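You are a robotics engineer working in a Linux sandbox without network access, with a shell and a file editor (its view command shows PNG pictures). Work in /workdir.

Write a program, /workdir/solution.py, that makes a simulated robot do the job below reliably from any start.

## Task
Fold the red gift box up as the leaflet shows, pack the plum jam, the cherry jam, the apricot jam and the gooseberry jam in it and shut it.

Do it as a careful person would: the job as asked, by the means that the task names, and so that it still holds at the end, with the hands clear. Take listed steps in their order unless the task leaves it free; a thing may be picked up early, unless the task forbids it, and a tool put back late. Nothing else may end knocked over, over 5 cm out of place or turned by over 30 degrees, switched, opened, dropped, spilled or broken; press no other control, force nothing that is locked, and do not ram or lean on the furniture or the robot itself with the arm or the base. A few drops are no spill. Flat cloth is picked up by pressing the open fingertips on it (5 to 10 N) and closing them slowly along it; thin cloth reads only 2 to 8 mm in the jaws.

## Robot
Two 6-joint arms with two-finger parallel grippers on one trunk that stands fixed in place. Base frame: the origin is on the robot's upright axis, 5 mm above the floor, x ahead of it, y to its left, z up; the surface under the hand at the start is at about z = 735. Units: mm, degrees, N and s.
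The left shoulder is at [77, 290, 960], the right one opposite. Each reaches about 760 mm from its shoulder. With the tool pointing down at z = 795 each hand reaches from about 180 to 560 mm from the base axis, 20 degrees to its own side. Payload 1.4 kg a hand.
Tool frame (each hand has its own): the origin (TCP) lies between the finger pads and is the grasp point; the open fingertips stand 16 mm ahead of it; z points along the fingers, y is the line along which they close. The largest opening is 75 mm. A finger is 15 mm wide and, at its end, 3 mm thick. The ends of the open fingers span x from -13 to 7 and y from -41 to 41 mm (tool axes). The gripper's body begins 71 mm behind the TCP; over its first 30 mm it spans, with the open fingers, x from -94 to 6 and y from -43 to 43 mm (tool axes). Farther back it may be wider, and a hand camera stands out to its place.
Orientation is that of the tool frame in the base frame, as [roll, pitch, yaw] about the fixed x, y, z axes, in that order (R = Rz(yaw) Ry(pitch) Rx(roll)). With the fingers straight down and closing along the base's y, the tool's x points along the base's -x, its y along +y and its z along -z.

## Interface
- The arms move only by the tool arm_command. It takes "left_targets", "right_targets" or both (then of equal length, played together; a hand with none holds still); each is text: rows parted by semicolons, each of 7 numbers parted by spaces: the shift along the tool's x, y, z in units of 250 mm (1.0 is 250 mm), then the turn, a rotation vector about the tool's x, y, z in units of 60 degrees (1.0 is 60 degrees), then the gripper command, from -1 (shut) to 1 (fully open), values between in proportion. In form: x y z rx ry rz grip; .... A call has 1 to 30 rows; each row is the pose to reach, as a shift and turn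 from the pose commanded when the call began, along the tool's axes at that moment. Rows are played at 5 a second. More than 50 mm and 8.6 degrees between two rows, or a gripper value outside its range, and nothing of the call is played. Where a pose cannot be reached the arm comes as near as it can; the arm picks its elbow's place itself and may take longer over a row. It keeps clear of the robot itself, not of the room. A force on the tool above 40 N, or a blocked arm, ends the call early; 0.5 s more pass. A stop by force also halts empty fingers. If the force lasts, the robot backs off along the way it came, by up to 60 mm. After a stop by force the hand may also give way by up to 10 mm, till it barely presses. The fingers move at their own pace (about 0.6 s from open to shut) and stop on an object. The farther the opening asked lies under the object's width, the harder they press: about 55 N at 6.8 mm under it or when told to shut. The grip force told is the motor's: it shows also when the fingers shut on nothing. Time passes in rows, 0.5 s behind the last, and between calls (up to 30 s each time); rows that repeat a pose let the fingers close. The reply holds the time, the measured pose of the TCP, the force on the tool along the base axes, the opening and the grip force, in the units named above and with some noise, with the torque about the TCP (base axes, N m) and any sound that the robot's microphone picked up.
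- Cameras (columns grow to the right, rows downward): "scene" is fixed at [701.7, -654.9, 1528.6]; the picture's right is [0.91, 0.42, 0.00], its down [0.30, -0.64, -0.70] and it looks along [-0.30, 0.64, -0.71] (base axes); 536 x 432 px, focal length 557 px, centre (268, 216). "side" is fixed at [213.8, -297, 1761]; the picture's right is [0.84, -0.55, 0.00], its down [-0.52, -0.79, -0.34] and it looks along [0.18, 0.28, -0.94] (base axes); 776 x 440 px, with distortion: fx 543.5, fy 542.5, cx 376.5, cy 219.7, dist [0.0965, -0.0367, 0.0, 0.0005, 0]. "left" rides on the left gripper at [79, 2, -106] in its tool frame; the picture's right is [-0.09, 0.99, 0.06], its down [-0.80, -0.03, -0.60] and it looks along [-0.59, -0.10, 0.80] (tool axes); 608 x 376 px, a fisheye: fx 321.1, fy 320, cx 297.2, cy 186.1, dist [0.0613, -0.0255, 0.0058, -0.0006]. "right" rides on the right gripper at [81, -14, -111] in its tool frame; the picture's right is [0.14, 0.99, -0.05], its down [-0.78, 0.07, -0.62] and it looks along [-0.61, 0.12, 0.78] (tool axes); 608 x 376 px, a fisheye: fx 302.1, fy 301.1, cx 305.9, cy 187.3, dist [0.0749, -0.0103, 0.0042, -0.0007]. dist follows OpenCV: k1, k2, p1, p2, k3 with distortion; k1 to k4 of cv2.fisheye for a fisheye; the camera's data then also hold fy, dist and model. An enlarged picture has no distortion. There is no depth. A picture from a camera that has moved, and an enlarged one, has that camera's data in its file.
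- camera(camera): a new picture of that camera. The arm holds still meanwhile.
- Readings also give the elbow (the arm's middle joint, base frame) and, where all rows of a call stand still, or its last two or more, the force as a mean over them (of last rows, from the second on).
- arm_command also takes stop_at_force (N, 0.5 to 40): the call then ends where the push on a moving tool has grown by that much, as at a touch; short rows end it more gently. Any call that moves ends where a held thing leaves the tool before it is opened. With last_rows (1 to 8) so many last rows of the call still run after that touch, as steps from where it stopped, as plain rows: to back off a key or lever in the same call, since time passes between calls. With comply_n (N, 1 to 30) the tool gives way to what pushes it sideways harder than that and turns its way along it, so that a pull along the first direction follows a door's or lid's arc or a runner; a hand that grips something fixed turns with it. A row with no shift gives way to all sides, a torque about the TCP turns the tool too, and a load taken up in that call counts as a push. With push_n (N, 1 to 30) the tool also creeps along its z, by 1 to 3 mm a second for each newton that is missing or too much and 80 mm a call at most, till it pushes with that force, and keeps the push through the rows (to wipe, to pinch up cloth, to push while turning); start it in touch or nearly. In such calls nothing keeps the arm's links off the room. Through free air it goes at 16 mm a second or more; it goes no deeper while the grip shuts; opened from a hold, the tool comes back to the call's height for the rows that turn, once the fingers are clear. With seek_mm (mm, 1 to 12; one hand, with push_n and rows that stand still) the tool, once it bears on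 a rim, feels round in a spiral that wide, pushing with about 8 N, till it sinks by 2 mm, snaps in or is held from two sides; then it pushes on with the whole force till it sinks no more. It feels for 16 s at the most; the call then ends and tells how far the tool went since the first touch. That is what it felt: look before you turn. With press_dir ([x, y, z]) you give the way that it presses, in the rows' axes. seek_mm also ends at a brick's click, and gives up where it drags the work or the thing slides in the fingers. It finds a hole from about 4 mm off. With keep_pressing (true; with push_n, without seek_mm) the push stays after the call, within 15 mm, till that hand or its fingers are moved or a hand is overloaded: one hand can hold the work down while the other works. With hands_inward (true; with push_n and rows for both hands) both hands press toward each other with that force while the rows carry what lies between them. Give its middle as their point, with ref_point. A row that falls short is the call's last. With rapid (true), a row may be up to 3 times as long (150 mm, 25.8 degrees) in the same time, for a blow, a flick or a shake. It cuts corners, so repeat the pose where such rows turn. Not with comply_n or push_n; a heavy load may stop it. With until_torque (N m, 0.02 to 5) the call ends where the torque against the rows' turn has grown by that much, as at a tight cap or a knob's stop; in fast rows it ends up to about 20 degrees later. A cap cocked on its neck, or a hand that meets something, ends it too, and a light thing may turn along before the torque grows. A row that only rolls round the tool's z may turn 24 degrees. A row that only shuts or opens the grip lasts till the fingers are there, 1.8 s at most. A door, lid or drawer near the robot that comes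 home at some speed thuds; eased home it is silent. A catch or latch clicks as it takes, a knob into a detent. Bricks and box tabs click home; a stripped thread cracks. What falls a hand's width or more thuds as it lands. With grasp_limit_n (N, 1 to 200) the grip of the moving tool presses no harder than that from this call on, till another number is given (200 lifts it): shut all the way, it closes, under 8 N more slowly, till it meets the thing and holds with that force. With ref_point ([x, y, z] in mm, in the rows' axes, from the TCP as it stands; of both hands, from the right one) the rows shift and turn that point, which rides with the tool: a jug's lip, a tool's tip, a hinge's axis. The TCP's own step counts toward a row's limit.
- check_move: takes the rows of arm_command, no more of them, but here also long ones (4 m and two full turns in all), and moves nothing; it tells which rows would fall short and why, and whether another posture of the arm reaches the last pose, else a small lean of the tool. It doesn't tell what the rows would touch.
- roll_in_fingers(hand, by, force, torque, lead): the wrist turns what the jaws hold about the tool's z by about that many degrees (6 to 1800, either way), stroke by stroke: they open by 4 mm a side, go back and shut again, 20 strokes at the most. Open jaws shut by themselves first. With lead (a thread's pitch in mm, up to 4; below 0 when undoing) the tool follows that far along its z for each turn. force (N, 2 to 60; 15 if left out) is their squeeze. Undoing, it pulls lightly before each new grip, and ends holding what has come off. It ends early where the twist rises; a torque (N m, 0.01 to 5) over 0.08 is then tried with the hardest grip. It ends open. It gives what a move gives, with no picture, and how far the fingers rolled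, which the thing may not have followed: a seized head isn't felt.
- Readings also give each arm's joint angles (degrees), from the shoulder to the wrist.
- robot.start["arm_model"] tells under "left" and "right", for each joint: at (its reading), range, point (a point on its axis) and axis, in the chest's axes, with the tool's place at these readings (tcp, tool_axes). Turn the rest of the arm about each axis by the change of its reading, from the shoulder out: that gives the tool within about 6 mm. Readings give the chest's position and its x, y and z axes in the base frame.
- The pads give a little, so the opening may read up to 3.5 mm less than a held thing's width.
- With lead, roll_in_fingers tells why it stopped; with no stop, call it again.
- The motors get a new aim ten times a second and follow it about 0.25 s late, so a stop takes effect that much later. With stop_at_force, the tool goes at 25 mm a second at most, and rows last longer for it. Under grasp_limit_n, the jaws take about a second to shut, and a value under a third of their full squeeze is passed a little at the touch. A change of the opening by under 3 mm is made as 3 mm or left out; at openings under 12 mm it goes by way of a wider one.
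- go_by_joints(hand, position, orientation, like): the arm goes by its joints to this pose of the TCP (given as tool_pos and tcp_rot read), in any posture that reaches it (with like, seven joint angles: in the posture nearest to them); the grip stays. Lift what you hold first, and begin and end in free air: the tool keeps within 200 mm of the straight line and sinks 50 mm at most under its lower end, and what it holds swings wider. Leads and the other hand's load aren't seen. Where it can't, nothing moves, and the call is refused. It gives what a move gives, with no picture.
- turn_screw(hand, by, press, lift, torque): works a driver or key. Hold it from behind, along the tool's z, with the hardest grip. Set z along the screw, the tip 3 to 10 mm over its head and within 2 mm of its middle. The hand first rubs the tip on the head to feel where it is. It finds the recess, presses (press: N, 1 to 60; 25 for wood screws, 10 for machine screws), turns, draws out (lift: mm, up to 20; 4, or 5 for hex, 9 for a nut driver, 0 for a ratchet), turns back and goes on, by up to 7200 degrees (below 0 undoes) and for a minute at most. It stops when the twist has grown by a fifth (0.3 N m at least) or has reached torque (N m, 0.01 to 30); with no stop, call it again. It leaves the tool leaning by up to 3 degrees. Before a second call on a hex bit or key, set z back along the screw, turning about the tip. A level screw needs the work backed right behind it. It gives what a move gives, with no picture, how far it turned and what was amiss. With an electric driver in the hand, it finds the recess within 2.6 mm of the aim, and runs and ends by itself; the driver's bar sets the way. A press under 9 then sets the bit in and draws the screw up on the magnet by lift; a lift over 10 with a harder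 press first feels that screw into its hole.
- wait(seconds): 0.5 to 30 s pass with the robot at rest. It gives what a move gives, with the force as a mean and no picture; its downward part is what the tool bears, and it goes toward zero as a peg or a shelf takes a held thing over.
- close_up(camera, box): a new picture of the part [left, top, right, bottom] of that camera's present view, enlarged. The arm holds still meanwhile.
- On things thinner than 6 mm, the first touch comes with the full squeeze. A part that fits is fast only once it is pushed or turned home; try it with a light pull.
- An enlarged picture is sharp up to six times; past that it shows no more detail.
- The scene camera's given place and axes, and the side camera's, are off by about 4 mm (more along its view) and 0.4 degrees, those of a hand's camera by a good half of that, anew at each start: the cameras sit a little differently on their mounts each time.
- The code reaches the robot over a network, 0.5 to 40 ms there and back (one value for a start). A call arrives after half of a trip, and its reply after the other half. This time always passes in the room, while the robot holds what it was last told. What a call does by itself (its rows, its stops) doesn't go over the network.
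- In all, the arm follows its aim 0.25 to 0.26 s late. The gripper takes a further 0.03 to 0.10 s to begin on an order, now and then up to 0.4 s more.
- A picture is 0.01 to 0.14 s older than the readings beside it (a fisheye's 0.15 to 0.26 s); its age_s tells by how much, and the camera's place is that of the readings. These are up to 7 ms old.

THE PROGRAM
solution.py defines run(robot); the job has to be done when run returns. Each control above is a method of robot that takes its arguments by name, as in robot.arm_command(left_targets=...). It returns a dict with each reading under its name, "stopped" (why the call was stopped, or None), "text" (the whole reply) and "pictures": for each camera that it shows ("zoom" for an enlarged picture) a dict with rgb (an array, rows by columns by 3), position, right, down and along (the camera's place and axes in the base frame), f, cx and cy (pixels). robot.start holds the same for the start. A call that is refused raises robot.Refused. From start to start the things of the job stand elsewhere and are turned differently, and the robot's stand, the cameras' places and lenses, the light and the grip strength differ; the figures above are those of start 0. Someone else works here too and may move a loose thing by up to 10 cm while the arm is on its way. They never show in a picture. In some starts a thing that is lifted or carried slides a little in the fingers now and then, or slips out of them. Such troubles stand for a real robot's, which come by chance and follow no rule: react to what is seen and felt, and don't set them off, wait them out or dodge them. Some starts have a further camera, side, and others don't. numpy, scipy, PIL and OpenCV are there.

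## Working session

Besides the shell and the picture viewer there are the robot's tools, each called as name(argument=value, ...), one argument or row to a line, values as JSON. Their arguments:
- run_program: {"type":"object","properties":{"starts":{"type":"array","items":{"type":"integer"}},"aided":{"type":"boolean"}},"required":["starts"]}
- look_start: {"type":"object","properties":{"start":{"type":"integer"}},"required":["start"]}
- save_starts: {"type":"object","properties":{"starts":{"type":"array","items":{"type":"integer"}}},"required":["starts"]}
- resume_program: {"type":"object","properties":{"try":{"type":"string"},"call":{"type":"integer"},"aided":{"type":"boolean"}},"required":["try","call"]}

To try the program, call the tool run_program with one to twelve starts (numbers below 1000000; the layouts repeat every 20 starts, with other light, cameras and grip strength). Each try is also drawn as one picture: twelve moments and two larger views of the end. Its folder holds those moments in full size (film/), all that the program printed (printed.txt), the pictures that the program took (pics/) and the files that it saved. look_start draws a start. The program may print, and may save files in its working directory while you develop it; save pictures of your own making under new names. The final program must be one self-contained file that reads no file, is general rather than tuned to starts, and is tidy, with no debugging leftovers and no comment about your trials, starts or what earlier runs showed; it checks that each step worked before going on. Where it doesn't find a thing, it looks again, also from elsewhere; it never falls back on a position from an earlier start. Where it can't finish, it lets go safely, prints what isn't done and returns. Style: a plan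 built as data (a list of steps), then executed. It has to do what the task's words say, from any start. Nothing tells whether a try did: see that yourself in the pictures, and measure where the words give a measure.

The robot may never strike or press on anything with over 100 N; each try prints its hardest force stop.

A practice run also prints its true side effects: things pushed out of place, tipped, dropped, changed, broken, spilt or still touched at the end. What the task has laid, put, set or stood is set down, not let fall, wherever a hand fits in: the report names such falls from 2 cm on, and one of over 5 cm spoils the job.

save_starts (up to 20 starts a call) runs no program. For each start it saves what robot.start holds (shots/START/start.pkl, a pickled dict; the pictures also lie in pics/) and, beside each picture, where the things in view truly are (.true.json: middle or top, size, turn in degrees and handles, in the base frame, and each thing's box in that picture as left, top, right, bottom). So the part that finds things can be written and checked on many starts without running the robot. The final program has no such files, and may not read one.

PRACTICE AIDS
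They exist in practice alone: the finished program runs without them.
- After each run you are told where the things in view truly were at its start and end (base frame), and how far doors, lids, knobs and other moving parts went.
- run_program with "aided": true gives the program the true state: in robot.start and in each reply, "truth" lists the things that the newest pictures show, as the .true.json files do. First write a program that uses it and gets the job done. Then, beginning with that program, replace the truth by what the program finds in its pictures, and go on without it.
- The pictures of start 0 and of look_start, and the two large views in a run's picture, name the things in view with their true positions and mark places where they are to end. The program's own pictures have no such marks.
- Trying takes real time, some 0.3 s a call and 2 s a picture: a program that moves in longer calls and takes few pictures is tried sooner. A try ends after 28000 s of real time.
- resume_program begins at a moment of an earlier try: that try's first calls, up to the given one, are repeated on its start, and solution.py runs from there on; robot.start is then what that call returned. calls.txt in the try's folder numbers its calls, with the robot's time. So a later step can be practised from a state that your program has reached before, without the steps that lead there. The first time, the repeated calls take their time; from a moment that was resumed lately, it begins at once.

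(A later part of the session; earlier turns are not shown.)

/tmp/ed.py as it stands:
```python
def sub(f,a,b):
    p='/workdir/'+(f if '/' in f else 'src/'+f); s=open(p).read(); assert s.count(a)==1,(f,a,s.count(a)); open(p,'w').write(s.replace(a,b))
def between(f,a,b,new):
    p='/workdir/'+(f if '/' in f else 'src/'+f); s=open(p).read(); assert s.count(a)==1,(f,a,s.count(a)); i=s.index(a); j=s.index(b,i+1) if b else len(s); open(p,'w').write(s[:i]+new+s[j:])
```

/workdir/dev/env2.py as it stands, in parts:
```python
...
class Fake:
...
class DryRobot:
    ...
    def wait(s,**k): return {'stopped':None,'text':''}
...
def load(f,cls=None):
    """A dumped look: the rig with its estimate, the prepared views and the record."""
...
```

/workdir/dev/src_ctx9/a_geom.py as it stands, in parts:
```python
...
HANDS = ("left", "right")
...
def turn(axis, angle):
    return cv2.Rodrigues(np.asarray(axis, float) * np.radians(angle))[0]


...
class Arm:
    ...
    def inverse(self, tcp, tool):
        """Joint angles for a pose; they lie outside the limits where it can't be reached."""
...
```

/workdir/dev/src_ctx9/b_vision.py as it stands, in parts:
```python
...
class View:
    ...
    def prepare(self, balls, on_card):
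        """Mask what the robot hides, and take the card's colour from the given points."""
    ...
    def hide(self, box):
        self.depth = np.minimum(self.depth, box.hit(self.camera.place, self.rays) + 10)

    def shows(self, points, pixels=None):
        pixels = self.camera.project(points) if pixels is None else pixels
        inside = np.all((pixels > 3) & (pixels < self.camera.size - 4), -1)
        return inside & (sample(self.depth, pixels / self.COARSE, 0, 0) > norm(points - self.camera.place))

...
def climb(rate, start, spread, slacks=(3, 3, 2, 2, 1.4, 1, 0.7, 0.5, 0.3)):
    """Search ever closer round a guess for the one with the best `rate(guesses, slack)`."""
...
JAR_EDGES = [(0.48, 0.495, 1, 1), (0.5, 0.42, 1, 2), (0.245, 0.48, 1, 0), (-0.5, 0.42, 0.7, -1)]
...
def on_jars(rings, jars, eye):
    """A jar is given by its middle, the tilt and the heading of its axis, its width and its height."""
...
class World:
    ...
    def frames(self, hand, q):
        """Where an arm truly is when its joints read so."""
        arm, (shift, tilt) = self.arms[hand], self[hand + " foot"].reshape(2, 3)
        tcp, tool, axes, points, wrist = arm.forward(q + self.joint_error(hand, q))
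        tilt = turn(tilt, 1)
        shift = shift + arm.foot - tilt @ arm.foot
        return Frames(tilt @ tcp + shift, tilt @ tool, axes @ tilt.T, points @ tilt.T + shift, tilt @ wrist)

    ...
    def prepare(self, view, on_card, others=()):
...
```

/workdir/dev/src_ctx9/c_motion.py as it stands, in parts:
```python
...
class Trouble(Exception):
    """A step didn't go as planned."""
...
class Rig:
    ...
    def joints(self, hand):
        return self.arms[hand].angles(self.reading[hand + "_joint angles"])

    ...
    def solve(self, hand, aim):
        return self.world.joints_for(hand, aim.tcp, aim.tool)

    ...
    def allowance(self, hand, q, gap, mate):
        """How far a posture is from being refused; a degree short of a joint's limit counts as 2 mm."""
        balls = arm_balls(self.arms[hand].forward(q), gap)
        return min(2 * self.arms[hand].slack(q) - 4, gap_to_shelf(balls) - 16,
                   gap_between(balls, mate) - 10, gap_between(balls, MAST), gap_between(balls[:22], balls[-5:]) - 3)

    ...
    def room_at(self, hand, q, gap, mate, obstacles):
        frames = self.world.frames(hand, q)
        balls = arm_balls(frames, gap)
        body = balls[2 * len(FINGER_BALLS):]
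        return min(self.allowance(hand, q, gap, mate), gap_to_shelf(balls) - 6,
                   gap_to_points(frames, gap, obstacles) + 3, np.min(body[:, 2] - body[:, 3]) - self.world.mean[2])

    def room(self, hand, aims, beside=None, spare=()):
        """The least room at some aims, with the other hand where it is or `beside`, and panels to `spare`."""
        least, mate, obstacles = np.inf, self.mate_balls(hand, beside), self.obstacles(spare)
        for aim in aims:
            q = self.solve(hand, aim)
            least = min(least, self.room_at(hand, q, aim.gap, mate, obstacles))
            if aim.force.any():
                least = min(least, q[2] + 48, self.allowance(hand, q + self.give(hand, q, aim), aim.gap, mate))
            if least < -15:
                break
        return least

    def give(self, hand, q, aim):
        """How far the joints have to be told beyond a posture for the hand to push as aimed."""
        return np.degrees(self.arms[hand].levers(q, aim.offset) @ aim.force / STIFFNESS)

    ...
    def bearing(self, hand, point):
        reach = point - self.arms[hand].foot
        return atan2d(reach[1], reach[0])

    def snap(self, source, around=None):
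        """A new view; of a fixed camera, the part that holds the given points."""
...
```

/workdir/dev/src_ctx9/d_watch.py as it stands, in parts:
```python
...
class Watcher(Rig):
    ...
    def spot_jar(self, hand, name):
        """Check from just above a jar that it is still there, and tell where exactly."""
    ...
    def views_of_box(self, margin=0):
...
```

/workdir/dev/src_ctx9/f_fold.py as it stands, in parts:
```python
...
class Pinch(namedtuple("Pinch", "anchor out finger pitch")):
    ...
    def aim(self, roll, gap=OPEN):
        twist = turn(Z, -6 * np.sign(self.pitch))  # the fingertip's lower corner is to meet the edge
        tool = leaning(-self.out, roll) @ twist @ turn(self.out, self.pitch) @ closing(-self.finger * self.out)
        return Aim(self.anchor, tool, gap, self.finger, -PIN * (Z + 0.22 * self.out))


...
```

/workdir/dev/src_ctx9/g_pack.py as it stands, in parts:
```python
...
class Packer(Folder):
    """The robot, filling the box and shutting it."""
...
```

```bash
cd /workdir && cat src/b_vision.py
```

```text
# ---------------------------------------------------------------- seeing

def sample(image, pixels, outside=np.nan, order=1):
    return map_coordinates(image, [pixels[..., 1], pixels[..., 0]], order=order, cval=outside)


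class View:
    """One picture, with how much each pixel looks like card and what the robot hides in it."""

    COARSE = 4

    def __init__(self, source, picture, joints, gaps):
        self.source, self.picture, self.joints, self.gaps = source, picture, dict(joints), dict(gaps)
        self.rgb = cv2.GaussianBlur(picture["rgb"].astype(np.float32), (0, 0), 0.7)
        red, green = self.rgb[..., 0], self.rgb[..., 1]
        self.redness = (red - green) / np.clip(1.6 * (red + green - 48), 30, red + green + 8)  # shadows look pale
        self.camera = Camera(picture)
        self.rays = self.depth = self.card = self.ballot = self.scale = self.own_hand = None
        self.play, self.spread = np.zeros(6), {}

    def prepare(self, balls, on_card):
        """Mask what the robot hides, and take the card's colour from the given points."""
        camera = self.camera
        grid = np.stack(np.meshgrid(*(np.arange(0, n + self.COARSE, self.COARSE) for n in camera.size)), -1)
        rays = self.rays = camera.rays(grid)
        to_balls = balls[:, :3] - camera.place
        along = rays @ to_balls.T
        hit = (norm(to_balls) ** 2 - along**2 < (balls[:, 3] + 7) ** 2) & (along > 0)
        depth = np.where(hit, along - balls[:, 3], 1e4).min(-1)
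        walls = (SHELF + [[-4], [4]] - camera.place) / (rays[..., None, :] + 1e-9)
        enter, leave = walls.min(-2).max(-1), walls.max(-2).min(-1)
        depth = np.where((enter < leave) & (enter > 0), np.minimum(enter, depth), depth).astype(np.float32)
        for hull in self.own_hand:
            cv2.fillConvexPoly(depth, cv2.convexHull(np.round(hull / self.COARSE).astype(np.int32)), 0)
        self.depth = cv2.erode(depth, np.ones((5, 5), np.uint8))
        seen = sample(self.redness, camera.project(on_card))[self.shows(on_card)]
        level = np.median(seen[seen > 0.16]) if np.sum(seen > 0.16) > 10 else 0.3
        self.card = self.redness / level
        distance = np.median(norm(on_card - camera.place))
        self.scale = camera.focal[0] / distance
        clear = (self.depth > distance).repeat(self.COARSE, 0).repeat(self.COARSE, 1)
        self.ballot = np.clip(4 * self.card - 2.4, -1, 1) * clear[:camera.size[1], :camera.size[0]]

    def hide(self, box):
        self.depth = np.minimum(self.depth, box.hit(self.camera.place, self.rays) + 10)

    def shows(self, points, pixels=None):
        pixels = self.camera.project(points) if pixels is None else pixels
        inside = np.all((pixels > 3) & (pixels < self.camera.size - 4), -1)
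        return inside & (sample(self.depth, pixels / self.COARSE, 0, 0) > norm(points - self.camera.place))

    def votes(self, points):
        """1 where the picture shows card at a point, -1 where it shows none, 0 where it can't tell."""
        pixels = self.camera.project(points)
        return sample(self.ballot, pixels, 0) * self.shows(points, pixels)

    def rim(self, points, outward, normal):
        """Rim points moved onto the face that is seen, their pixels, and the outward way there."""
        facing = np.sum((self.camera.place - points) * normal, -1, keepdims=True)
        points = points + HALF_CARD * np.sign(facing) * normal
        pixels = self.camera.project(points)
        way = unit(self.camera.project(points + np.cross(normal, outward)) - pixels)[..., ::-1] * [1, -1]
        way *= np.sign(np.sum((self.camera.project(points + outward) - pixels) * way, -1, keepdims=True))
        return points, pixels, way

    def silhouette(self, box, names=PANELS):
        """A mask of the faces that some panels turn to the camera."""
        mask = np.zeros(self.card.shape, np.uint8)
        for name in names:
            axes, origin = box.frames[name]
            face = HALF_CARD * np.sign((self.camera.place - origin) @ axes[:, 2])
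            pixels = self.camera.project(box.on(name, RIMS[name][0] + face * Z))
            cv2.fillPoly(mask, [np.round(np.clip(pixels, -3000, 3000) * 4).astype(np.int32)], 1, shift=2)
        return mask

    def cover(self, mask):
        """By how many square centimetres the card under a mask outweighs all else there."""
        return cv2.mean(self.ballot, mask)[0] * cv2.countNonZero(mask) / (10 * self.scale) ** 2

    @cached_property
    def cuts(self):
        """Thin pale lines on the red, as where a cut edge shows in front of other card."""
        lines = cv2.morphologyEx(np.clip(self.card, 0, 1.2), cv2.MORPH_BLACKHAT, np.ones((7, 7)))
        return cv2.GaussianBlur(np.clip(5 * lines - 0.3, 0, 2), (0, 0), 1)

    def rim_support(self, box, names, slack):
        """How far the edges of some panels that ought to show do so."""
        points, outward, normal = box.rims(names)
        sight = points - self.camera.place
        values, shown = self.edginess(points, np.cross(normal, outward), slack)
        values += np.maximum(-np.sum(unit(sight) * outward, 1), 0) * sample(self.cuts, self.camera.project(points), 0)
        return np.sum((values - 0.25)[shown & (box.hit(self.camera.place, unit(sight)) > norm(sight) - 4)])

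    def outline_matches(self, box, names, reach):
        """For the model's outline: panel, point, outward way and pixels to the edge in the picture."""
        panel = np.concatenate([[name] * len(RIMS[name][0]) for name in names])
        points, pixels, way = self.rim(*box.rims(names))
        scale = self.camera.focal[0] / norm(points - self.camera.place)
        mask = self.silhouette(box)
        keep = self.shows(points, pixels)
        for step in (1.5 + 0.2 * scale, 2 + 3 * scale, 5 + 5 * scale):
            keep &= sample(mask, pixels + step[:, None] * way, 1, 0) == 0
        panel, points, pixels, way, scale = (a[keep] for a in (panel, points, pixels, way, scale))
        span = np.ceil(max(2.5, reach * np.median(np.r_[scale, 1]))) + 4
        steps = np.arange(-span, span + 0.1, 0.5)
        line = pixels[:, None] + steps[:, None] * way[:, None]
        card = sample(self.card, line)
        colour = sample(self.rgb[..., 0] - self.rgb[..., 1], line)
        drop = np.nan_to_num(colour[:, 6:-10] - colour[:, 10:-6])
        inner, outer = card[:, :-16], card[:, 16:]
        strength = np.where((inner > 0.65) & (outer < 0.6) & (inner - outer > 0.4), drop, 0)
        strength *= sample(self.depth, line[:, 8:-8] / self.COARSE, 0, 0) > norm(points - self.camera.place)[:, None]
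        best = np.clip(np.argmax(strength / (1 + (steps[8:-8] / span) ** 2), 1), 1, drop.shape[1] - 2)
        before, peak, after = (drop[np.arange(len(best)), best + k] for k in (-1, 0, 1))
        shift = np.clip((after - before) / (4 * np.maximum(2 * peak - before - after, 1e-3)), -0.5, 0.5)
        found = strength[np.arange(len(best)), best] > 4
        return panel, points, way, np.where(found, steps[8:-8][best] + shift, np.nan), scale

    @cached_property
    def edges(self):
        """For eight directions, how sharp an edge runs that way through each pixel."""
        shade = np.log(self.rgb + 12)
        across, down = (cv2.Sobel(shade, -1, k, 1 - k) / 8 for k in (1, 0))
        slopes = np.array([norm(cosd(a) * down - sind(a) * across) for a in np.arange(8) * 22.5], np.float32)
        edges = np.maximum(slopes - np.roll(slopes, 4, 0), 0) / (cv2.dilate(slopes.max(0), np.ones((3, 3))) + 0.035)
        return np.uint8(255 * edges)

    def edginess(self, points, along, slack):
        """How well lines through the points match edges within `slack` mm, and which of the points show."""
        pixels = self.camera.project(points)
        size = 2 * round(slack * self.scale) + 1
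        if size not in self.spread:
            self.spread[size] = np.array([cv2.blur(cv2.dilate(edges, np.ones((size, size))), (size, size))
                                          for edges in self.edges])
        way = self.camera.project(points + along) - pixels
        direction = np.round(atan2d(way[..., 1], way[..., 0]) / 22.5).astype(int) % 8
        column, row = np.moveaxis(np.clip(np.round(pixels), 0, self.camera.size - 1).astype(int), -1, 0)
        return self.spread[size][direction, row, column] / 255, self.shows(points, pixels)

    @cached_property
    def tint(self):
        """Each pixel's hue and saturation, as the angle and the length of a complex number."""
        hsv = cv2.cvtColor(self.rgb + 4, cv2.COLOR_RGB2HSV)
        return hsv[..., 1] * np.exp(1j * np.radians(hsv[..., 0]))


def mean_over(views, shapes, measure):
    """The mean of `measure(view, points, lines)` on shapes, whose points, lines and weights are `shapes(eye)`."""
    total, weight = 0, 0
    for view in views:
        points, along, weights = shapes(view.camera.place)
        values, shown = measure(view, points, along)
        total, weight = total + np.sum(values * weights * shown, -1), weight + np.sum(weights * shown, -1)
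    return total / (weight + 0.2 * points.shape[-2])


def support(views, outline, slack):
    return mean_over(views, outline, partial(View.edginess, slack=slack))


def tint_of(views, patches, shape=np.asarray):
    return mean_over(views, patches, lambda view, points, _: (
        shape(sample(view.tint, view.camera.project(points), 0, 0)), view.shows(points)))


def jam_tint(views, jar):
    """Pale pixels, such as those of the label, count for little; the lid of a lying jar only mirrors the room."""
    patches = partial(on_jars, JAM_PATCHES[1:] if jar[3] else JAM_PATCHES, jar[None])
    return tint_of(views, patches, lambda tint: tint * abs(tint)) / (tint_of(views, patches, abs) + 1e-6)


def in_batches(rate, guesses, *more):
    return np.concatenate([rate(batch, *more) for batch in np.array_split(guesses, len(guesses) // 1000 + 1)])


def climb(rate, start, spread, slacks=(3, 3, 2, 2, 1.4, 1, 0.7, 0.5, 0.3)):
    """Search ever closer round a guess for the one with the best `rate(guesses, slack)`."""
    chance = np.random.default_rng(0)
    for slack in slacks:
        guesses = start + np.r_[[0 * start], chance.normal(size=(150, len(start)))] * spread * slack / slacks[0]
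        ratings = rate(guesses, slack)
        start = guesses[ratings.argmax()]
    return ratings.max(), start


# Rings round a jar: height and radius as shares of its size, weight, and the end from which all of the ring shows.
JAR_EDGES = [(0.48, 0.495, 1, 1), (0.5, 0.42, 1, 2), (0.245, 0.48, 1, 0), (-0.5, 0.42, 0.7, -1)]
JAM_PATCHES = [(0.5, 0.3, 4, 2), (0.08, 0.46, 1, 0), (-0.1, 0.46, 1, 0), (-0.5, 0.25, 0.5, -2)]
LID_PATCHES = [(0.36, 0.49, 1, 0)]


def on_jars(rings, jars, eye):
    """A jar is given by its middle, the tilt and the heading of its axis, its width and its height."""
    centre, (tilt, heading, width, height) = jars[:, None, :3], jars.T[3:, :, None, None]
    axis = cosd(tilt) * Z + sind(tilt) * (cosd(heading) * X + sind(heading) * Y)
    sight = unit(eye - centre)
    side, facing = unit(np.cross(axis, sight)), np.sum(axis * sight, -1)
    angles = np.arange(-165, 180, 30)
    radial = cosd(angles)[:, None] * np.cross(side, axis) + sind(angles)[:, None] * side
    near = (abs(angles) < (90 if rings is JAR_EDGES else 60)) & (abs(facing) < 0.93)
    parts = [(centre + up * height * axis + out * width * radial, np.cross(axis, radial),
              weight * ((end * facing > 0.2) | near & (abs(end) < 2))) for up, out, weight, end in rings]
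    if rings is JAR_EDGES:
        parts += [(centre + up * height * axis + sign * out * width * side, axis, 1.5 * np.sqrt(1.001 - facing**2))
                  for up, out in ((-0.3, 0.45), (-0.1, 0.46), (0.1, 0.47), (0.36, 0.49)) for sign in (1, -1)]
    return [np.concatenate(part, 1) for part in zip(*parts)]


def board_outline(boards, eye=None):
    """A board is given by the middle of its top, its yaw, its length and its width."""
    centre, (yaw, length, width) = boards[:, None, :3], boards.T[3:, :, None, None]
    along = cosd(yaw) * X + sind(yaw) * Y
    across = np.cross(Z, along)
    flat, outward = rim_points(Panel(None, NONE, X, mirrored([(160, -32), (160, 32)])), 10)
    points = centre + flat[:, :1] / 320 * length * along + flat[:, 1:2] / 64 * width * across
    return points, outward[:, :1] * across - outward[:, 1:2] * along, 1


COVER = 2
SWING = {"front": 100, "inner": 190, "back": 100, "lid": 105}
SEARCHES = [("front", "inner"), ("back", "lid"), *((name,) for name in HINGES[5:])]


class World:
    """A Gaussian estimate of the box and of the errors of the arms and the cameras."""

    SPREAD = {
        "box": [20, 20, 8, 6],
        "hinges": [0.05] * len(HINGES),
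        "scene": [4, 4, 7, 0.4, 0.4, 0.4],
        "side": [4, 4, 7, 0.4, 0.4, 0.4],
        **{hand: [1.5, 1.5, 2, 0.25, 0.25, 0.25] for hand in HANDS},
        **{hand + " joints": [0.3, 0.3, 0.3, 2.5, 2.5, 2.5] for hand in HANDS},
        **{hand + " foot": [15, 15, 15, 0.6, 0.6, 0.3] for hand in HANDS},
    }
    PLAY = 0.13
    SAG = np.array([0, 0, 0, 0.33, 0.33, 0.33])  # degrees per N m that the motors don't see

    def __init__(self, arms, table):
        self.arms = arms
        ends = np.cumsum([len(spread) for spread in self.SPREAD.values()])
        self.slot = {name: np.arange(end - len(self.SPREAD[name]), end) for name, end in zip(self.SPREAD, ends)}
        self.slot.update(zip(HINGES, self.slot["hinges"]))
        self.mean = np.zeros(ends[-1])
        self.mean[2] = table + HALF_CARD
        info = np.diag(np.concatenate(list(self.SPREAD.values())) ** -2.0)
        for hand in HANDS:  # an arm's errors nearly cancel at the fingers
            frames = self.frames(hand, np.zeros(6))
            moves = self.arm_moves(hand, frames)
            shifts = (moves[:, :3] + np.cross(moves[:, 3:], frames.tcp)) / 4
            info += shifts @ shifts.T
        self.cov = np.linalg.inv(info)

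    def __getitem__(self, name):
        return self.mean[self.slot[name]]

    @property
    def box(self):
        return Box(self.mean[:3], self.mean[3], zip(HINGES, self["hinges"]))

    @contextmanager
    def supposing(self, pose):
        """Plan as if the box stood elsewhere."""
        real = self.mean
        self.mean = np.r_[pose[:2], real[2], pose[2], real[4:]]
        try:
            yield self.box
        finally:
            self.mean = real

    def forget(self, index, value, spread):
        self.cov[index, :] = self.cov[:, index] = 0
        self.cov[index, index] = spread**2
        self.mean[index] = value

    def expect(self, **angles):
        self.mean[[self.slot[name] for name in angles]] = list(angles.values())

    def loosen(self, shift, bend):
        """Keep what is known of the robot; the box may have been shifted and bent by about so much."""
        spread = np.full(len(self.mean), 0.01)
        spread[[0, 1, 3]], spread[self.slot["hinges"]] = (shift, shift, shift / 3), bend
        spread[[self.slot[name] for name in HINGES if "ear" in name]] = 0.01  # they hardly show in the outline
        self.cov = np.diag(spread**2)
        for name in SQUARED if self.box.locked else ():
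            self.forget(self.slot[name], 89.5, 0.01)

    def joint_error(self, hand, q):
        return self[hand + " joints"] + self.SAG * self.arms[hand].weight_torque(q)

    def frames(self, hand, q):
        """Where an arm truly is when its joints read so."""
        arm, (shift, tilt) = self.arms[hand], self[hand + " foot"].reshape(2, 3)
        tcp, tool, axes, points, wrist = arm.forward(q + self.joint_error(hand, q))
        tilt = turn(tilt, 1)
        shift = shift + arm.foot - tilt @ arm.foot
        return Frames(tilt @ tcp + shift, tilt @ tool, axes @ tilt.T, points @ tilt.T + shift, tilt @ wrist)

    def joints_for(self, hand, tcp, tool):
        arm, (shift, tilt) = self.arms[hand], self[hand + " foot"].reshape(2, 3)
        back = turn(tilt, -1)
        q = arm.inverse(back @ (tcp - shift - arm.foot) + arm.foot, back @ tool)
        return q - self.joint_error(hand, q)

    def arm_moves(self, hand, frames):
        """How each unknown would move a hand."""
        moves = np.zeros((len(self.mean), 6))
        moves[self.slot[hand + " joints"]] = [twist(*line) for line in zip(frames.axes, frames.points)]
        moves[self.slot[hand + " foot"]] = free_moves(np.eye(3), frames.points[0])
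        return moves

    def place_camera(self, view):
        """Put the view's camera where it truly is; return how each unknown would move it."""
        camera = view.camera = Camera(view.picture)
        moves, joints = np.zeros((len(self.mean), 6)), np.zeros((6, 6))
        if view.source in HANDS:
            q = view.joints[view.source]
            read, true = self.arms[view.source].forward(q), self.frames(view.source, q + view.play)
            change = true.tool @ read.tool.T
            camera.place, camera.axes = true.tcp + change @ (camera.place - read.tcp), change @ camera.axes
            moves = self.arm_moves(view.source, true)
            joints = moves[self.slot[view.source + " joints"]]
        mount = self[view.source]
        camera.place = camera.place + camera.axes @ mount[:3]
        camera.axes = camera.axes @ turn(mount[3:], 1)
        moves[self.slot[view.source]] = free_moves(camera.axes, camera.place)
        return moves, joints

    def prepare(self, view, on_card, others=()):
        balls, view.own_hand = [MAST, *others], []
        for hand, arm in self.arms.items():
            q, gap = view.joints[hand], view.gaps[hand]
            if hand != view.source:
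                balls.append(arm_balls(self.frames(hand, q), gap))
                continue
            frames, finger = arm.forward(q), FINGER_HULL + [0, gap / 2, 0]
            rail = np.array([[x, y, z] for x, z in ((7, -56), (7, -120)) for y in (-55, -25, 0, 25, 55)])
            view.own_hand = [Camera(view.picture).project(hull @ frames.tool.T + frames.tcp)
                             for hull in (finger, finger * [1, -1, 1], rail)]
        self.place_camera(view)
        view.prepare(np.vstack(balls), on_card)

    def locate(self, views, centre, reach, yaws, names=PANELS):
        """Search the table for the place where the box covers most of the red in the views."""
        cell, storey = 5, 12
        shape = Box(NONE, 0, self.box.angles).cloud(names)[::2]
        count = round(reach / cell)
        half = count + int(norm(shape[:, :2]).max() / cell) + 2
        grid = cell * np.stack(np.meshgrid(*[np.arange(-half, half + 1)] * 2, [0], indexing="ij"), -1)[:, :, 0]
        levels = np.round(shape[:, 2] / storey).astype(int)
        votes = {level: sum(view.votes(grid + [*centre[:2], self.mean[2] + storey * level]) for view in views)
                 for level in set(levels)}
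        best = []
        for yaw in yaws:
            cells = np.round(shape @ turn(Z, yaw).T / cell).astype(int) + half - count
            score = sum(votes[level][i:i + 2 * count + 1, j:j + 2 * count + 1]
                        for (i, j, _), level in zip(cells, levels))
            shift = cell * (np.array(np.unravel_index(score.argmax(), score.shape)) - count)
            best.append((score.max() / len(shape), *(centre[:2] + shift), wrap(yaw)))
        score, *pose = max(best)
        for index, value, spread in zip((0, 1, 3), pose, (15, 15, 5)):
            self.forget(index, value, spread)
        return score

    def fit(self, views, names=PANELS, reaches=(16, 10, 6, 3, 2, 2), start=None):
        """Fit the estimate to the card's outline; return the share of the outline that was found."""
        size = len(self.mean)
        prior = np.r_[self.mean, np.zeros(6 * len(views))]
        prior_info = np.diag(np.r_[np.zeros(size), np.full(6 * len(views), self.PLAY**-2)])
        prior_info[:size, :size] = np.linalg.inv(self.cov)
        state = np.concatenate([self.mean if start is None else start] + [view.play for view in views])
        self.mean = state[:size]
        for k, view in enumerate(views):
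            view.play = state[size + 6 * k:size + 6 * k + 6]
        for reach in reaches:
            info, pull, box, close = prior_info.copy(), prior_info @ (prior - state), self.box, []
            for k, view in enumerate(views):
                moves = np.zeros((len(state), 6))
                moves[:size], moves[size + 6 * k:size + 6 * k + 6] = (-m for m in self.place_camera(view))
                moves[:3, :3], moves[3] = np.eye(3), twist(Z, box.place)
                moves[self.slot["hinges"]] = [twist(*box.hinge(name)) for name in HINGES]
                panel, points, way, miss, scale = view.outline_matches(box, names, reach)
                close += list(abs(miss) < np.maximum(1.5, 2 * scale))
                here = view.camera.project(points)
                slope = np.stack([np.sum((view.camera.project(points + e) - here) * way, 1) for e in (X, Y, Z)], 1)
                rows = np.c_[slope, np.cross(points, slope)] @ moves.T
                for name in HINGES:
                    rows[:, self.slot[name]] *= np.isin(panel, borne_by([name])[0])
                noise = np.hypot(0.5, scale * max(0.4, reach / 4))
                weight = np.nan_to_num(1 / (1 + (miss / noise) ** 2) / (2 * np.hypot(0.4, scale * reach / 6)) ** 2)
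                info += rows.T @ (rows * weight[:, None])
                pull += rows.T @ np.nan_to_num(miss * weight)
            state += np.linalg.solve(info, pull)
        self.cov = np.linalg.inv(info)[:size, :size]
        for view in views:
            self.place_camera(view)
        return np.sum(close) / max(len(close), 60)

    def search(self, views, names, step, weight):
        """Try all angles of one hinge, or of two in a row; a change costs `weight` for every ten degrees."""
        box, (moved, steady) = self.box, borne_by(names)
        taken = [view.silhouette(box, steady) for view in views]
        rated = []
        for angles in itertools.product(*(range(-12, SWING.get(name, 125), step) for name in names)):
            shape = box.bent(dict(zip(names, angles)))
            if "inner" in names:
                shape = shape.bent(dict.fromkeys(("top", "inner"), angles[-1] / 2))
            change = sum(abs(shape.angles[name] - box.angles[name]) for name in HINGES) / 10
            cover = sum(view.cover(cv2.subtract(view.silhouette(shape, moved), mask)) for view, mask in zip(views, taken))
            rated.append((COVER * cover - weight * change, shape))
        best = sorted(rated, key=first)[-70:]
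        _, shape = max(((rating + sum(view.rim_support(shape, moved, step / 2) for view in views), shape)
                        for rating, shape in best), key=first)
        self.expect(**shape.angles)

    def track(self, views, names):
        """Follow the box after some hinges were bent; return the share of its outline that was found."""
        self.loosen(15, 0.01)
        self.fit(views, borne_by(names)[1], (25, 16, 10, 6, 3))
        for group in SEARCHES:
            if set(group) & set(names):
                self.search(views, group, 2 if len(group) == 1 else 6, 0.2)
                self.loosen(2, 4)
                self.fit(views, reaches=(8, 4, 2))
        self.loosen(2, 4)
        return self.fit(views, reaches=(4, 3, 2))
```

```bash
cd /workdir && cat dev/an63.py; ls runs/07[57]_*/spot*.pkl | wc -l; ls runs | tail -30 | tr '\n' ' '
```

```text
exec(open('/workdir/dev/env2.py').read())
last=None; ims=[]
for f in sorted(glob.glob('/workdir/runs/07[57]_*/spot*.pkl')):
    g,vs,d=load(f); g.jar_size=d['jar_size']; v=vs[0]; jar=d['jars'][d['jar']]
    if (f[:26],d['jar'])==last and '21' not in f[:26]: continue
    last=(f[:26],d['jar'])
    g.world.prepare(v,jar[None,:3]); v.hide(g.world.box)
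    grid=jar+np.array([[x,y,0,0,0,0,0] for x in range(-27,28,3) for y in range(-27,28,3)]); rate=partial(g.rate_jars,[v])
    rating, seen = climb(rate, grid[rate(grid,2).argmax()], [2,2, 0, 0, 0, 0, 0])
    t=d['bias'][:3]+d['T'][d['jar']+' jam']['centre']; h=v.source; q=v.joints[h]; fr=g.world.frames(h,q); e=seen[:3]-t; e[2]=0
    b=g.bearing(h,t); e=e@turn(Z,b)
    print(f[18:25],h[0],'%.2f'%rating,e[:2].round(),q[3:].round(),g.arms[h].weight_torque(q)[3:].round(2).tolist(),'box %d'%gap_to_points(fr,75,g.world.box.standing(PANELS)),'off',((fr.tcp-t-[0,0,75])@turn(Z,b)).round())
    if 'start21/spot1217' in f:
        im=v.picture['rgb'][...,::-1].copy()
        for p in v.camera.project(np.vstack([t+[0,0,20],*[g.world.box.on(n,RIMS[n][0]) for n in PANELS]])): cv2.circle(im,tuple(int(x) for x in np.clip(p,-9,999)),1,(0,255,0),1)
        cv2.imwrite('/workdir/m.png',im)
57
071_start13 071_start15 071_start17 071_start2 071_start6 071_start7 071_start9 072_start0 072_start11 072_start17 072_start2 072_start7 072_start9 073_start0 074_start0 075_start0 075_start11 075_start17 075_start29 075_start4 075_start7 076_start17 077_start17 077_start21 077_start31 077_start33 077_start34 077_start35 078_start21 079_start21 
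```

```bash
cd /workdir && cat > /tmp/e.py <<'EOF'
exec(open('/workdir/ed.py').read())
between('src/d_watch.py','    def spot_jar(','    def views_of_box(','''    def spot_jar(self, hand, name):
        """Tell from just above a jar where exactly it is, unless the box hides it from there."""
        self.wait(0.6)
        view, jar = self.snap(hand), self.jars[name]
        self.world.prepare(view, jar[None, :3])
        view.hide(self.world.box)
        rate = partial(self.rate_jars, [view])
        grid = jar + [(x, y, 0, 0, 0, 0, 0) for x, y in itertools.product(range(-27, 28, 3), repeat=2)]
        rating, seen = climb(rate, grid[rate(grid, 2).argmax()], [2, 2, 0, 0, jar[3] / 20, 0, 0])
        if rating < 0.22 and view.shows(on_jars(JAR_EDGES, jar[None], view.camera.place)[0]).mean() > 0.5:
            raise Trouble(f"the {name} jam has moved")
        return (jar if rating < 0.22 else seen)[:3]

''')
EOF
cat ed.py; python3 /tmp/e.py; grep -n "def spot_jar" -A16 src/d_watch.py
cat > dev/an64.py <<'EOF'
exec(open('/workdir/dev/env2.py').read())
last=None
for f in sorted(glob.glob('/workdir/runs/07[257]_*/spot*.pkl')):
    g,vs,d=load(f); g.jar_size=d['jar_size']; v=vs[0]; jar=d['jars'][d['jar']]
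    if (f[:26],d['jar'])==last and '21' not in f[:26]: continue
    last=(f[:26],d['jar'])
    g.world.prepare(v,jar[None,:3]); v.hide(g.world.box)
    grid=jar+np.array([[x,y,0,0,0,0,0] for x in range(-27,28,3) for y in range(-27,28,3)]); rate=partial(g.rate_jars,[v])
    rating, seen = climb(rate, grid[rate(grid,2).argmax()], [2,2, 0, 0, 0, 0, 0])
    sh=v.shows(on_jars(JAR_EDGES, jar[None], v.camera.place)[0]).mean()
    # rating where no jar is
    fake=[]
    for off in ([-70,0],[70,0]):
        j2=jar+np.r_[off,0,0,0,0,0]; gr=grid-jar+j2; fake.append(climb(rate, gr[rate(gr,2).argmax()], [2,2, 0, 0, 0, 0, 0])[0])
    t=d['bias'][:3]+d['T'][d['jar']+' jam']['centre']; h=v.source; q=v.joints[h]; fr=g.world.frames(h,q); e=seen[:3]-t; e[2]=0
    b=g.bearing(h,t); e=e@turn(Z,b)
    print(f[14:25],h[0],'%.2f sh%.2f'%(rating,sh),'fake %.2f'%max(fake),e[:2].round(),'q2 %d true %d'%(q[2],g.arms[h].inverse(fr.tcp,fr.tool)[2]))
EOF
python3 dev/an64.py
```

```text
def sub(f,a,b):
    p='/workdir/'+(f if '/' in f else 'src/'+f); s=open(p).read(); assert s.count(a)==1,(f,a,s.count(a)); open(p,'w').write(s.replace(a,b))
def between(f,a,b,new):
    p='/workdir/'+(f if '/' in f else 'src/'+f); s=open(p).read(); assert s.count(a)==1,(f,a,s.count(a)); i=s.index(a); j=s.index(b,i+1) if b else len(s); open(p,'w').write(s[:i]+new+s[j:])
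115:    def spot_jar(self, hand, name):
116-        """Tell from just above a jar where exactly it is, unless the box hides it from there."""
117-        self.wait(0.6)
118-        view, jar = self.snap(hand), self.jars[name]
119-        self.world.prepare(view, jar[None, :3])
120-        view.hide(self.world.box)
121-        rate = partial(self.rate_jars, [view])
122-        grid = jar + [(x, y, 0, 0, 0, 0, 0) for x, y in itertools.product(range(-27, 28, 3), repeat=2)]
123-        rating, seen = climb(rate, grid[rate(grid, 2).argmax()], [2, 2, 0, 0, jar[3] / 20, 0, 0])
124-        if rating < 0.22 and view.shows(on_jars(JAR_EDGES, jar[None], view.camera.place)[0]).mean() > 0.5:
125-            raise Trouble(f"the {name} jam has moved")
126-        return (jar if rating < 0.22 else seen)[:3]
127-
128-    def views_of_box(self, margin=0):
129-        box = self.world.box
130-        cloud = box.cloud()
131-        low, high = box.local(cloud).min(0), box.local(cloud).max(0)
072_start2/ l 0.47 sh1.00 fake 0.14 [3. 4.] q2 -52 true -52
072_start2/ l 0.44 sh1.00 fake 0.09 [ 4. -0.] q2 -47 true -47
072_start2/ r 0.32 sh1.00 fake 0.12 [ 5. -4.] q2 -42 true -41
072_start2/ r 0.30 sh1.00 fake 0.16 [ 6. -5.] q2 -42 true -42
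075_start0/ r 0.26 sh1.00 fake 0.04 [ 5. -4.] q2 -47 true -59
075_start0/ r 0.26 sh1.00 fake 0.06 [ 2. -1.] q2 -16 true -20
075_start0/ r 0.29 sh1.00 fake 0.02 [ 2. -2.] q2 -39 true -48
075_start0/ l 0.42 sh0.95 fake 0.23 [2. 2.] q2 -16 true -19
075_start29 r 0.48 sh1.00 fake 0.10 [3. 2.] q2 0 true 0
075_start29 r 0.35 sh1.00 fake 0.08 [3. 1.] q2 -35 true -37
075_start29 r 0.32 sh1.00 fake 0.08 [ 2. -0.] q2 -3 true -4
075_start29 r 0.39 sh1.00 fake 0.21 [3. 0.] q2 -40 true -41
075_start4/ r 0.35 sh1.00 fake 0.06 [3. 1.] q2 -46 true -48
075_start4/ r 0.30 sh1.00 fake 0.03 [ 3. -2.] q2 -26 true -27
075_start4/ l 0.38 sh0.95 fake 0.08 [3. 0.] q2 -40 true -41
075_start4/ l 0.37 sh1.00 fake 0.14 [3. 2.] q2 -29 true -29
075_start7/ l 0.37 sh1.00 fake 0.11 [3. 3.] q2 -47 true -59
075_start7/ r 0.48 sh1.00 fake 0.10 [-0. -2.] q2 -6 true -12
075_start7/ r 0.45 sh1.00 fake 0.18 [ 2. -1.] q2 -31 true -39
075_start7/ l 0.32 sh1.00 fake 0.14 [2. 3.] q2 -30 true -36
077_start17 l 0.40 sh0.57 fake 0.19 [5. 4.] q2 -47 true -39
077_start17 r 0.44 sh1.00 fake 0.21 [6. 2.] q2 -9 true -7
077_start17 r 0.43 sh1.00 fake 0.16 [ 5. -2.] q2 -2 true -1
077_start17 r 0.40 sh1.00 fake 0.16 [10.  2.] q2 -11 true -9
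077_start21 r 0.46 sh0.91 fake 0.08 [ 3. -2.] q2 4 true 0
077_start21 r 0.51 sh0.91 fake 0.20 [ 4. -1.] q2 -8 true -15
077_start21 r 0.38 sh1.00 fake 0.03 [ 2. -1.] q2 -4 true -11
077_start21 r 0.39 sh0.93 fake 0.16 [20. -6.] q2 -51 true -76
077_start21 r 0.40 sh0.95 fake 0.15 [19. -5.] q2 -49 true -76
077_start21 r 0.39 sh0.91 fake 0.17 [20. -8.] q2 -52 true -76
077_start21 r 0.35 sh0.93 fake 0.16 [20. -5.] q2 -51 true -76
077_start21 l 0.33 sh1.00 fake 0.16 [1. 2.] q2 -14 true -9
077_start31 r 0.45 sh1.00 fake 0.19 [ 4. -2.] q2 -19 true -19
077_start31 r 0.07 sh0.00 fake 0.09 [ 6. 21.] q2 -7 true -7
077_start33 r 0.44 sh0.77 fake 0.04 [5. 3.] q2 -53 true -45
077_start33 r 0.49 sh0.89 fake 0.13 [ 3. -2.] q2 -46 true -40
077_start33 r 0.44 sh0.93 fake 0.11 [ 1. -2.] q2 -33 true -29
077_start34 l 0.32 sh1.00 fake 0.04 [15.  7.] q2 -49 true -76
077_start35 l 0.39 sh1.00 fake 0.16 [7. 5.] q2 -52 true -55
077_start35 r 0.36 sh1.00 fake 0.09 [9. 3.] q2 -53 true -63
077_start35 l 0.40 sh1.00 fake 0.17 [5. 5.] q2 -48 true -52
077_start35 r 0.38 sh1.00 fake 0.24 [ 5. -2.] q2 -34 true -38
```

```bash
cd /workdir && cat dev/dryall.py; cat src/a_geom.py | sed -n 1,400p | grep -n "class Arm" -A95
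```

```text
# dry run of the whole plan with idealised outcomes
exec(open('/workdir/dev/env2.py').read()); exec(open('/workdir/dev/harness.py').read())
def checkpoint(*a): pass
class D(J):
    verbose=False
    def st(s,**k):
        for n,v in k.items(): n=n.replace('_',' '); s.robot.T['red gift box '+TN.get(n,n)]={'now':v}
    def look(s,*n): cheat(s)
    def gap(s,h): return s.jar_size[0] if s.__dict__.get('pk') else 60.
    def where(s,h,finger=0): return s.hands[h].aim.by(finger)
    def survey(s): s.park(*HANDS); cheat(s); s.world.mean[2]=s.robot.box().place[2]; s.table_edge=s.world.box.cloud()[:,0].min()-8
    def slide(s,pose):
        sw=s.sliding_ways; L=[]; s.sliding_ways=lambda b,p:(L.append(p),sw(b,p))[1]; super().slide(pose); del s.sliding_ways; pose=L[-1] if L else np.r_[s.world.box.pose[:2],pose[2]]; t=s.robot.T['red gift box']; t['centre'][:2]=pose[:2]; t['yaw']=pose[2]+180; s.log.append('slide(%d,%d,%d)'%tuple(pose))
    def arrange(s,plan):
        w=super().arrange(plan); s.log.append('%s%d'%(w.hand[0],plan(s.world.box)[0])+'R'*int(bool(w.hold) and s.world['back']>30 and s.world['right wing']<80 and w.hold.force[2]==-20)); return w
    def raise_side(s,n): a=s.world[n]; super().raise_side(n); s.st(**{n:28 if a<10 else 65 if a<40 else 87})
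    def fold_ear(s,n): super().fold_ear(n); s.st(**{n:80})
    def raise_front(s): a=s.world['inner']; super().raise_front(); s.st(inner=11) if a<5 else s.st(front=52,top=30,inner=21)
    def lock_front(s): super().lock_front(); s.st(front=90,top=90,inner=90,left_side=90,right_side=90,left_front_ear=90,right_front_ear=90)
    def crease(s,n,*a): super().crease(n,*a); s.st(**{n:98})
    def raise_back(s): a=s.world['flap']; super().raise_back(); s.st(flap=18) if a<5 else s.st(back=45,lid=24)
    def fold_wing(s,n): a=s.world[n]; super().fold_wing(n); a<45 and s.st(**{n:60})
    def fold_flap(s): super().fold_flap(); s.st(flap=49)
    def pack(s,n): s.pk=1; super().pack(n); s.robot.T[n+' jam']['centre']=s.jars[n][:3]
    def spot_jar(s,h,n): return s.jars[n][:3]
    def find_jars(s):
        T=s.robot.T; s.jar_size=np.array(T['plum jam']['size'][1:]); s.note_jars({n:np.r_[T[n+' jam']['centre'],0,0,s.jar_size] for n in JAMS}); t=T.get('jam board')
        if t: s.things['board']=np.vstack(board_outline(np.r_[t['centre'],t['yaw'],t['size'][:2]]*[[1]*6,[1]*5+[0]])[0])+4*Z
    def shut(s): super().shut(); s.st(back=90,lid=90,flap=90)
import io,contextlib
for n in map(int,sys.argv[1:]):
    r=DryRobot(n); g=r.g=D(Spy(r)); g.robot.T=truth(n); g.log=[]; t0=time.time()
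    for k,step in enumerate(PLAN):
        g.log.append('|%d'%k); o=io.StringIO()
        with contextlib.redirect_stdout(o): ok=carry_out(g,step._replace(tries=3))
        g.log+=list({l.split(': ',1)[1] for l in o.getvalue().split('\n') if l.startswith(step.title)})
        if not ok: g.log.append('FAIL'); break
    print(n,'%.0fs'%(time.time()-t0),' '.join(x for x in g.log if not re.fullmatch(r'[lr]([6-9]|\d\d)',x)),flush=True)
def per(ways,holds=None,spare=(),n=6):
    for w in itertools.islice(ways,n):
        A=[*w.aims,*w.back]; print(w.hand[0],[int(g.room_alone(w.hand,[a],spare)) for a in A])
        if holds:
            H=sorted([(int(min(g.room_alone(other(w.hand),[h,h.shifted(60*Z)]),g.room(w.hand,A,h))),k,h) for k,h in enumerate(holds(g.world.box,other(w.hand)))])[-1]; print('   hold',H[:2],int(g.room_alone(other(w.hand),[H[2],H[2].shifted(60*Z)])),[int(g.room(w.hand,[a],H[2])) for a in A])
155:class Arm:
156-    """The kinematics of one arm; joint angles are taken as for the left one."""
157-
158-    def __init__(self, hand, start):
159-        model = start["arm_model"][hand]
160-        self.hand = hand
161-        self.foot = np.r_[model["point"][0][:2], start["chest position"][2]]
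162-        sign = 1 if hand == "left" else -1
163-        self.signs = np.array([sign, 1, 1, 1, sign, sign])
164-        limits = np.array([self.angles(ends) for ends in np.array(model["range"]).T])
165-        self.low, self.high = limits.min(0), limits.max(0)
166-
167-    def angles(self, reading):
168-        middle = np.array([0, 0, 90, 90, 90, 0.0])
169-        return (np.asarray(reading, float)[JOINTS] - middle) * self.signs
170-
171-    def forward(self, q):
172-        swing = turn(Z, -q[0])
173-        upper, fore, wrist = (swing @ turn(Y, pitch) for pitch in np.cumsum(q[1:4]))
174-        shoulder = self.foot + 20 * swing[:, 0]
175-        elbow = shoulder + UPPER_ARM * upper[:, 2]
176-        knuckle = elbow + fore @ FOREARM
177-        centre = knuckle - WRIST_DROP * wrist[:, 2]
178-        tool = wrist @ turn(X, q[4]) @ turn(Z, q[5]) @ DOWN
179-        across = swing[:, 1]
180-        axes = np.array([-Z, across, across, across, wrist[:, 0], -tool[:, 2]])
181-        points = np.array([self.foot, shoulder, elbow, knuckle, centre, centre])
182-        return Frames(centre - tool @ WRIST, tool, axes, points, wrist)
183-
184-    def inverse(self, tcp, tool):
185-        """Joint angles for a pose; they lie outside the limits where it can't be reached."""
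186-        centre = tcp + tool @ WRIST - self.foot
187-        swing = atan2d(centre[1], centre[0])
188-        m = turn(Z, -swing) @ tool @ DOWN
189-        pitch = atan2d(m[0, 2], m[2, 2])
190-        out = np.hypot(*centre[:2]) - 20 + WRIST_DROP * sind(pitch)
191-        up = centre[2] + WRIST_DROP * cosd(pitch)
192-        span, fore = np.hypot(out, up), norm(FOREARM)
193-        lift, bend = np.degrees(np.arccos(np.clip(
194-            [(UPPER_ARM**2 + span**2 - fore**2) / (2 * UPPER_ARM * span),
195-             (span**2 - UPPER_ARM**2 - fore**2) / (2 * UPPER_ARM * fore)], -1, 1)))
196-        shoulder = atan2d(out, up) - lift
197-        elbow = bend - atan2d(FOREARM[0], FOREARM[2])
198-        return np.array([-swing, shoulder, elbow, pitch - shoulder - elbow,
199-                         np.degrees(np.arcsin(-m[1, 2])), atan2d(m[1, 0], m[1, 1])])
200-
201-    def rows(self, start, end):
202-        """The fewest even steps between two postures of which each fits into a row."""
203-        for count in itertools.count(int(abs(end - start).max() / 9) + 1):
204-            postures = np.linspace(start, end, count + 1)
205-            frames = [self.forward(q) for q in postures]
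206-            if all(norm(b.tcp - a.tcp) < 40 and norm(rotvec(b.tool @ a.tool.T)) < 8
207-                   for a, b in zip(frames, frames[1:])):
208-                return postures[1:]
209-
210-    def slack(self, q):
211-        """How far the joints stay from their limits, from a stretched elbow and from folding into the arm's foot."""
212-        return min(np.min(q - self.low), np.min(self.high - q), q[2] + 62, q[1] + 62)
213-
214-    def weight_torque(self, q):
215-        frames = self.forward(q)
216-        _, shoulder, elbow, knuckle, centre, _ = frames.points
217-        masses = np.array([(shoulder + elbow) / 2, (elbow + knuckle) / 2, centre + 60 * frames.wrist[:, 0],
218-                           centre, centre + frames.tool @ [10, 0, 75]])
219-        first = [0, 0, 1, 2, 3, 4]
220-        arms = [LINK_MASS[k:] @ (masses[k:] - point) for k, point in zip(first, frames.points)]
221-        return np.sum(np.cross(arms, -0.00981 * Z) * frames.axes, 1)
222-
223-    def levers(self, q, at=TIP):
224-        """Rows that turn a force at a point of the tool into joint torques (N m)."""
225-        frames = self.forward(q)
226-        return np.cross(frames.axes, frames.tcp + frames.tool @ at - frames.points) / 1000
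227-
228-
229-def arm_balls(frames, gap):
230-    """Balls that cover an arm; those of the fingers come first, the five of the upper arm last."""
231-    finger = FINGER_BALLS + [0, gap / 2, 0, 0]
232-    hand = np.vstack([finger, finger * [1, -1, 1, 1], BODY_BALLS])
233-    _, shoulder, elbow, knuckle, centre, _ = frames.points
234-    links = np.vstack([np.linspace(knuckle, elbow, 6)[1:], np.linspace(elbow, shoulder, 6)[1:]])
235-    return np.vstack([np.c_[hand[:, :3] @ frames.tool.T + frames.tcp, hand[:, 3]],
236-                      np.c_[MOTOR_BALLS[:, :3] @ frames.wrist.T + centre, MOTOR_BALLS[:, 3]],
237-                      np.c_[links, [42, 44, 50, 62, 55, 48, 48, 48, 48, 55]]])
238-
239-
240-def gap_between(balls, others):
241-    return np.min(cdist(balls[:, :3], others[:, :3]) - balls[:, None, 3] - others[:, 3])
242-
243-
244-def gap_to_points(frames, gap, points):
245-    """How far an arm stays from some points."""
246-    body = arm_balls(frames, gap)[2 * len(FINGER_BALLS):]
247-    local = (points - frames.tcp) @ frames.tool
248-    local[:, 1] = abs(local[:, 1]) - gap / 2
249-    fingers = [(local @ planes[:, :3].T + planes[:, 3]).max(1) for planes in FINGER_PLANES]
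250-    return min(np.min(fingers, initial=99), np.min(cdist(points, body[:, :3]) - body[:, 3], initial=99))
```

```bash
cd /workdir && cat > /tmp/e.py <<'EOF'
exec(open('/workdir/ed.py').read())
sub('c_motion.py','''            q = self.solve(hand, aim)
            least = min(least, self.room_at(hand, q, aim.gap, mate, obstacles))
            if aim.force.any():
                least = min(least, q[2] + 48, self.allowance(hand, q + self.give(hand, q, aim), aim.gap, mate))
''','''            q = self.solve(hand, aim)
            bend = min(q[2], self.arms[hand].inverse(aim.tcp, aim.tool)[2] + 2) + 60  # a stretched arm falls short
            least = min(least, 2 * bend, self.room_at(hand, q, aim.gap, mate, obstacles))
            if aim.force.any():
                least = min(least, bend - 12, self.allowance(hand, q + self.give(hand, q, aim), aim.gap, mate))
''')
sub('dev/dryall.py',"g.log=[]; t0=time.time()","""g.log=[]; t0=time.time()
    if os.environ.get('CAL'): k0=g.world.slot['scene'][0]; g.world.mean[k0:]=pickle.load(open(glob.glob('/workdir/runs/%s/ck*.pkl'%os.environ['CAL'])[0],'rb'))['mean'][k0:]""")
EOF
python3 /tmp/e.py
cat > /tmp/c.py <<'EOF'
exec(open('/workdir/dev/env2.py').read())
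for r in sorted(glob.glob('/workdir/runs/07[0-7]_*')):
    c=glob.glob(r+'/ck*.pkl')
    if not c: continue
    g=Packer(Fake(0)); g.world.mean=pickle.load(open(c[0],'rb'))['mean']; w=g.world
    print(r[14:],*[(w[h+' foot'][:3].round().astype(int).tolist(),w[h+' joints'][3:].round(1).tolist()) for h in HANDS])
EOF
python3 /tmp/c.py | sort -u -k2; nproc
```

```text
072_start2 ([-1, -4, -2], [-0.0, 1.2, -3.3]) ([2, -4, 0], [0.6, -1.0, -3.1])
071_start2 ([-1, -4, -2], [-0.1, 1.2, -3.3]) ([2, -4, 0], [0.6, -0.9, -3.1])
070_start2 ([-1, -5, -2], [-0.0, 1.3, -3.4]) ([2, -4, 0], [0.6, -1.0, -3.0])
070_start12 ([-13, 1, 2], [-3.8, 0.1, -0.0]) ([-2, -1, -4], [-1.0, 0.1, -3.2])
071_start12 ([-13, 2, 2], [-3.8, 0.1, 0.1]) ([-2, -1, -4], [-0.9, 0.1, -3.1])
077_start21 ([-13, 5, 4], [-2.8, -0.2, 2.2]) ([19, 4, -6], [4.7, -1.5, -0.3])
072_start9 ([-14, -1, -1], [-3.6, 1.3, 0.3]) ([6, -2, -1], [1.0, 2.5, -0.7])
071_start9 ([-14, -1, -1], [-3.6, 1.3, 0.4]) ([6, -2, -2], [1.0, 2.5, -0.7])
071_start13 ([-14, -2, 1], [-3.7, 1.0, -3.0]) ([-6, 0, -1], [-2.6, 2.6, 1.2])
070_start9 ([-14, 0, -1], [-3.6, 1.2, 0.5]) ([6, -3, -3], [1.2, 2.5, -0.7])
070_start1 ([-14, 3, 2], [-2.8, -0.3, 2.4]) ([18, 2, -9], [4.9, -1.4, -0.0])
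077_start33 ([-15, -4, 2], [-3.8, 1.1, -3.1]) ([-8, -3, 0], [-2.6, 2.6, 1.0])
070_start17 ([-15, 1, -1], [-3.8, -1.7, 1.2]) ([-3, -3, -3], [-0.7, 1.9, 0.1])
077_start17 ([-15, 1, 0], [-3.8, -1.7, 1.2]) ([-3, -2, -4], [-0.5, 1.9, 0.1])
072_start17 ([-15, 1, 0], [-3.8, -1.7, 1.2]) ([-3, -3, -4], [-0.5, 1.9, 0.0])
075_start17 ([-15, 1, 0], [-3.8, -1.7, 1.3]) ([-3, -3, -4], [-0.6, 1.9, 0.0])
071_start17 ([-15, 1, 1], [-3.8, -1.7, 1.2]) ([-3, -3, -4], [-0.5, 1.9, -0.0])
075_start29 ([-16, -3, 1], [-3.7, 1.3, 0.2]) ([5, -6, -1], [0.9, 2.4, -0.4])
072_start11 ([-3, -1, -2], [-0.6, 1.0, 1.7]) ([1, -2, -4], [0.2, 1.1, 0.6])
075_start11 ([-3, -1, -2], [-0.6, 1.1, 1.6]) ([1, -2, -3], [0.2, 1.0, 0.6])
071_start11 ([-3, -1, -2], [-0.6, 1.1, 1.6]) ([2, -1, -4], [0.3, 1.0, 0.7])
070_start11 ([-3, -1, -2], [-0.6, 1.1, 1.7]) ([1, 0, -2], [0.0, 1.0, 0.9])
077_start31 ([-3, 0, -1], [-0.8, 1.0, 1.9]) ([2, -1, -7], [0.3, 1.0, 0.6])
075_start4 ([1, -2, -2], [0.0, 0.1, -2.9]) ([2, 3, -2], [0.7, -0.4, 4.2])
070_start15 ([10, 8, -2], [2.2, -2.1, 2.1]) ([9, 4, -3], [2.3, -1.6, -1.4])
071_start15 ([10, 9, -2], [2.1, -2.2, 2.2]) ([9, 4, -3], [2.3, -1.6, -1.4])
071_start7 ([12, -1, -6], [2.7, 2.2, 2.7]) ([18, -4, -2], [3.9, 1.3, -1.2])
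075_start7 ([13, -1, -6], [2.6, 2.3, 2.6]) ([18, -4, -2], [3.8, 1.3, -1.2])
072_start7 ([13, 0, -6], [2.7, 2.3, 2.8]) ([18, -4, -2], [3.9, 1.3, -1.2])
070_start6 ([2, -1, 0], [0.6, 1.8, 0.4]) ([13, 3, -3], [3.1, -2.0, -2.6])
071_start6 ([2, 0, 0], [0.5, 1.8, 0.4]) ([13, 3, -3], [3.1, -2.0, -2.7])
077_start34 ([26, 4, -6], [5.6, -1.5, 2.5]) ([1, 1, -2], [0.4, -1.0, -2.2])
071_start0 ([6, -1, -3], [1.4, -0.6, -3.1]) ([13, 1, -4], [2.8, -0.7, 1.4])
072_start0 ([7, -1, -3], [1.4, -0.6, -3.1]) ([13, 1, -4], [2.9, -0.7, 1.4])
075_start0 ([7, -1, -3], [1.4, -0.6, -3.1]) ([13, 1, -4], [2.9, -0.8, 1.4])
077_start35 ([9, 8, -1], [2.0, -2.1, 2.2]) ([7, 3, -4], [2.3, -1.6, -1.5])
2
```

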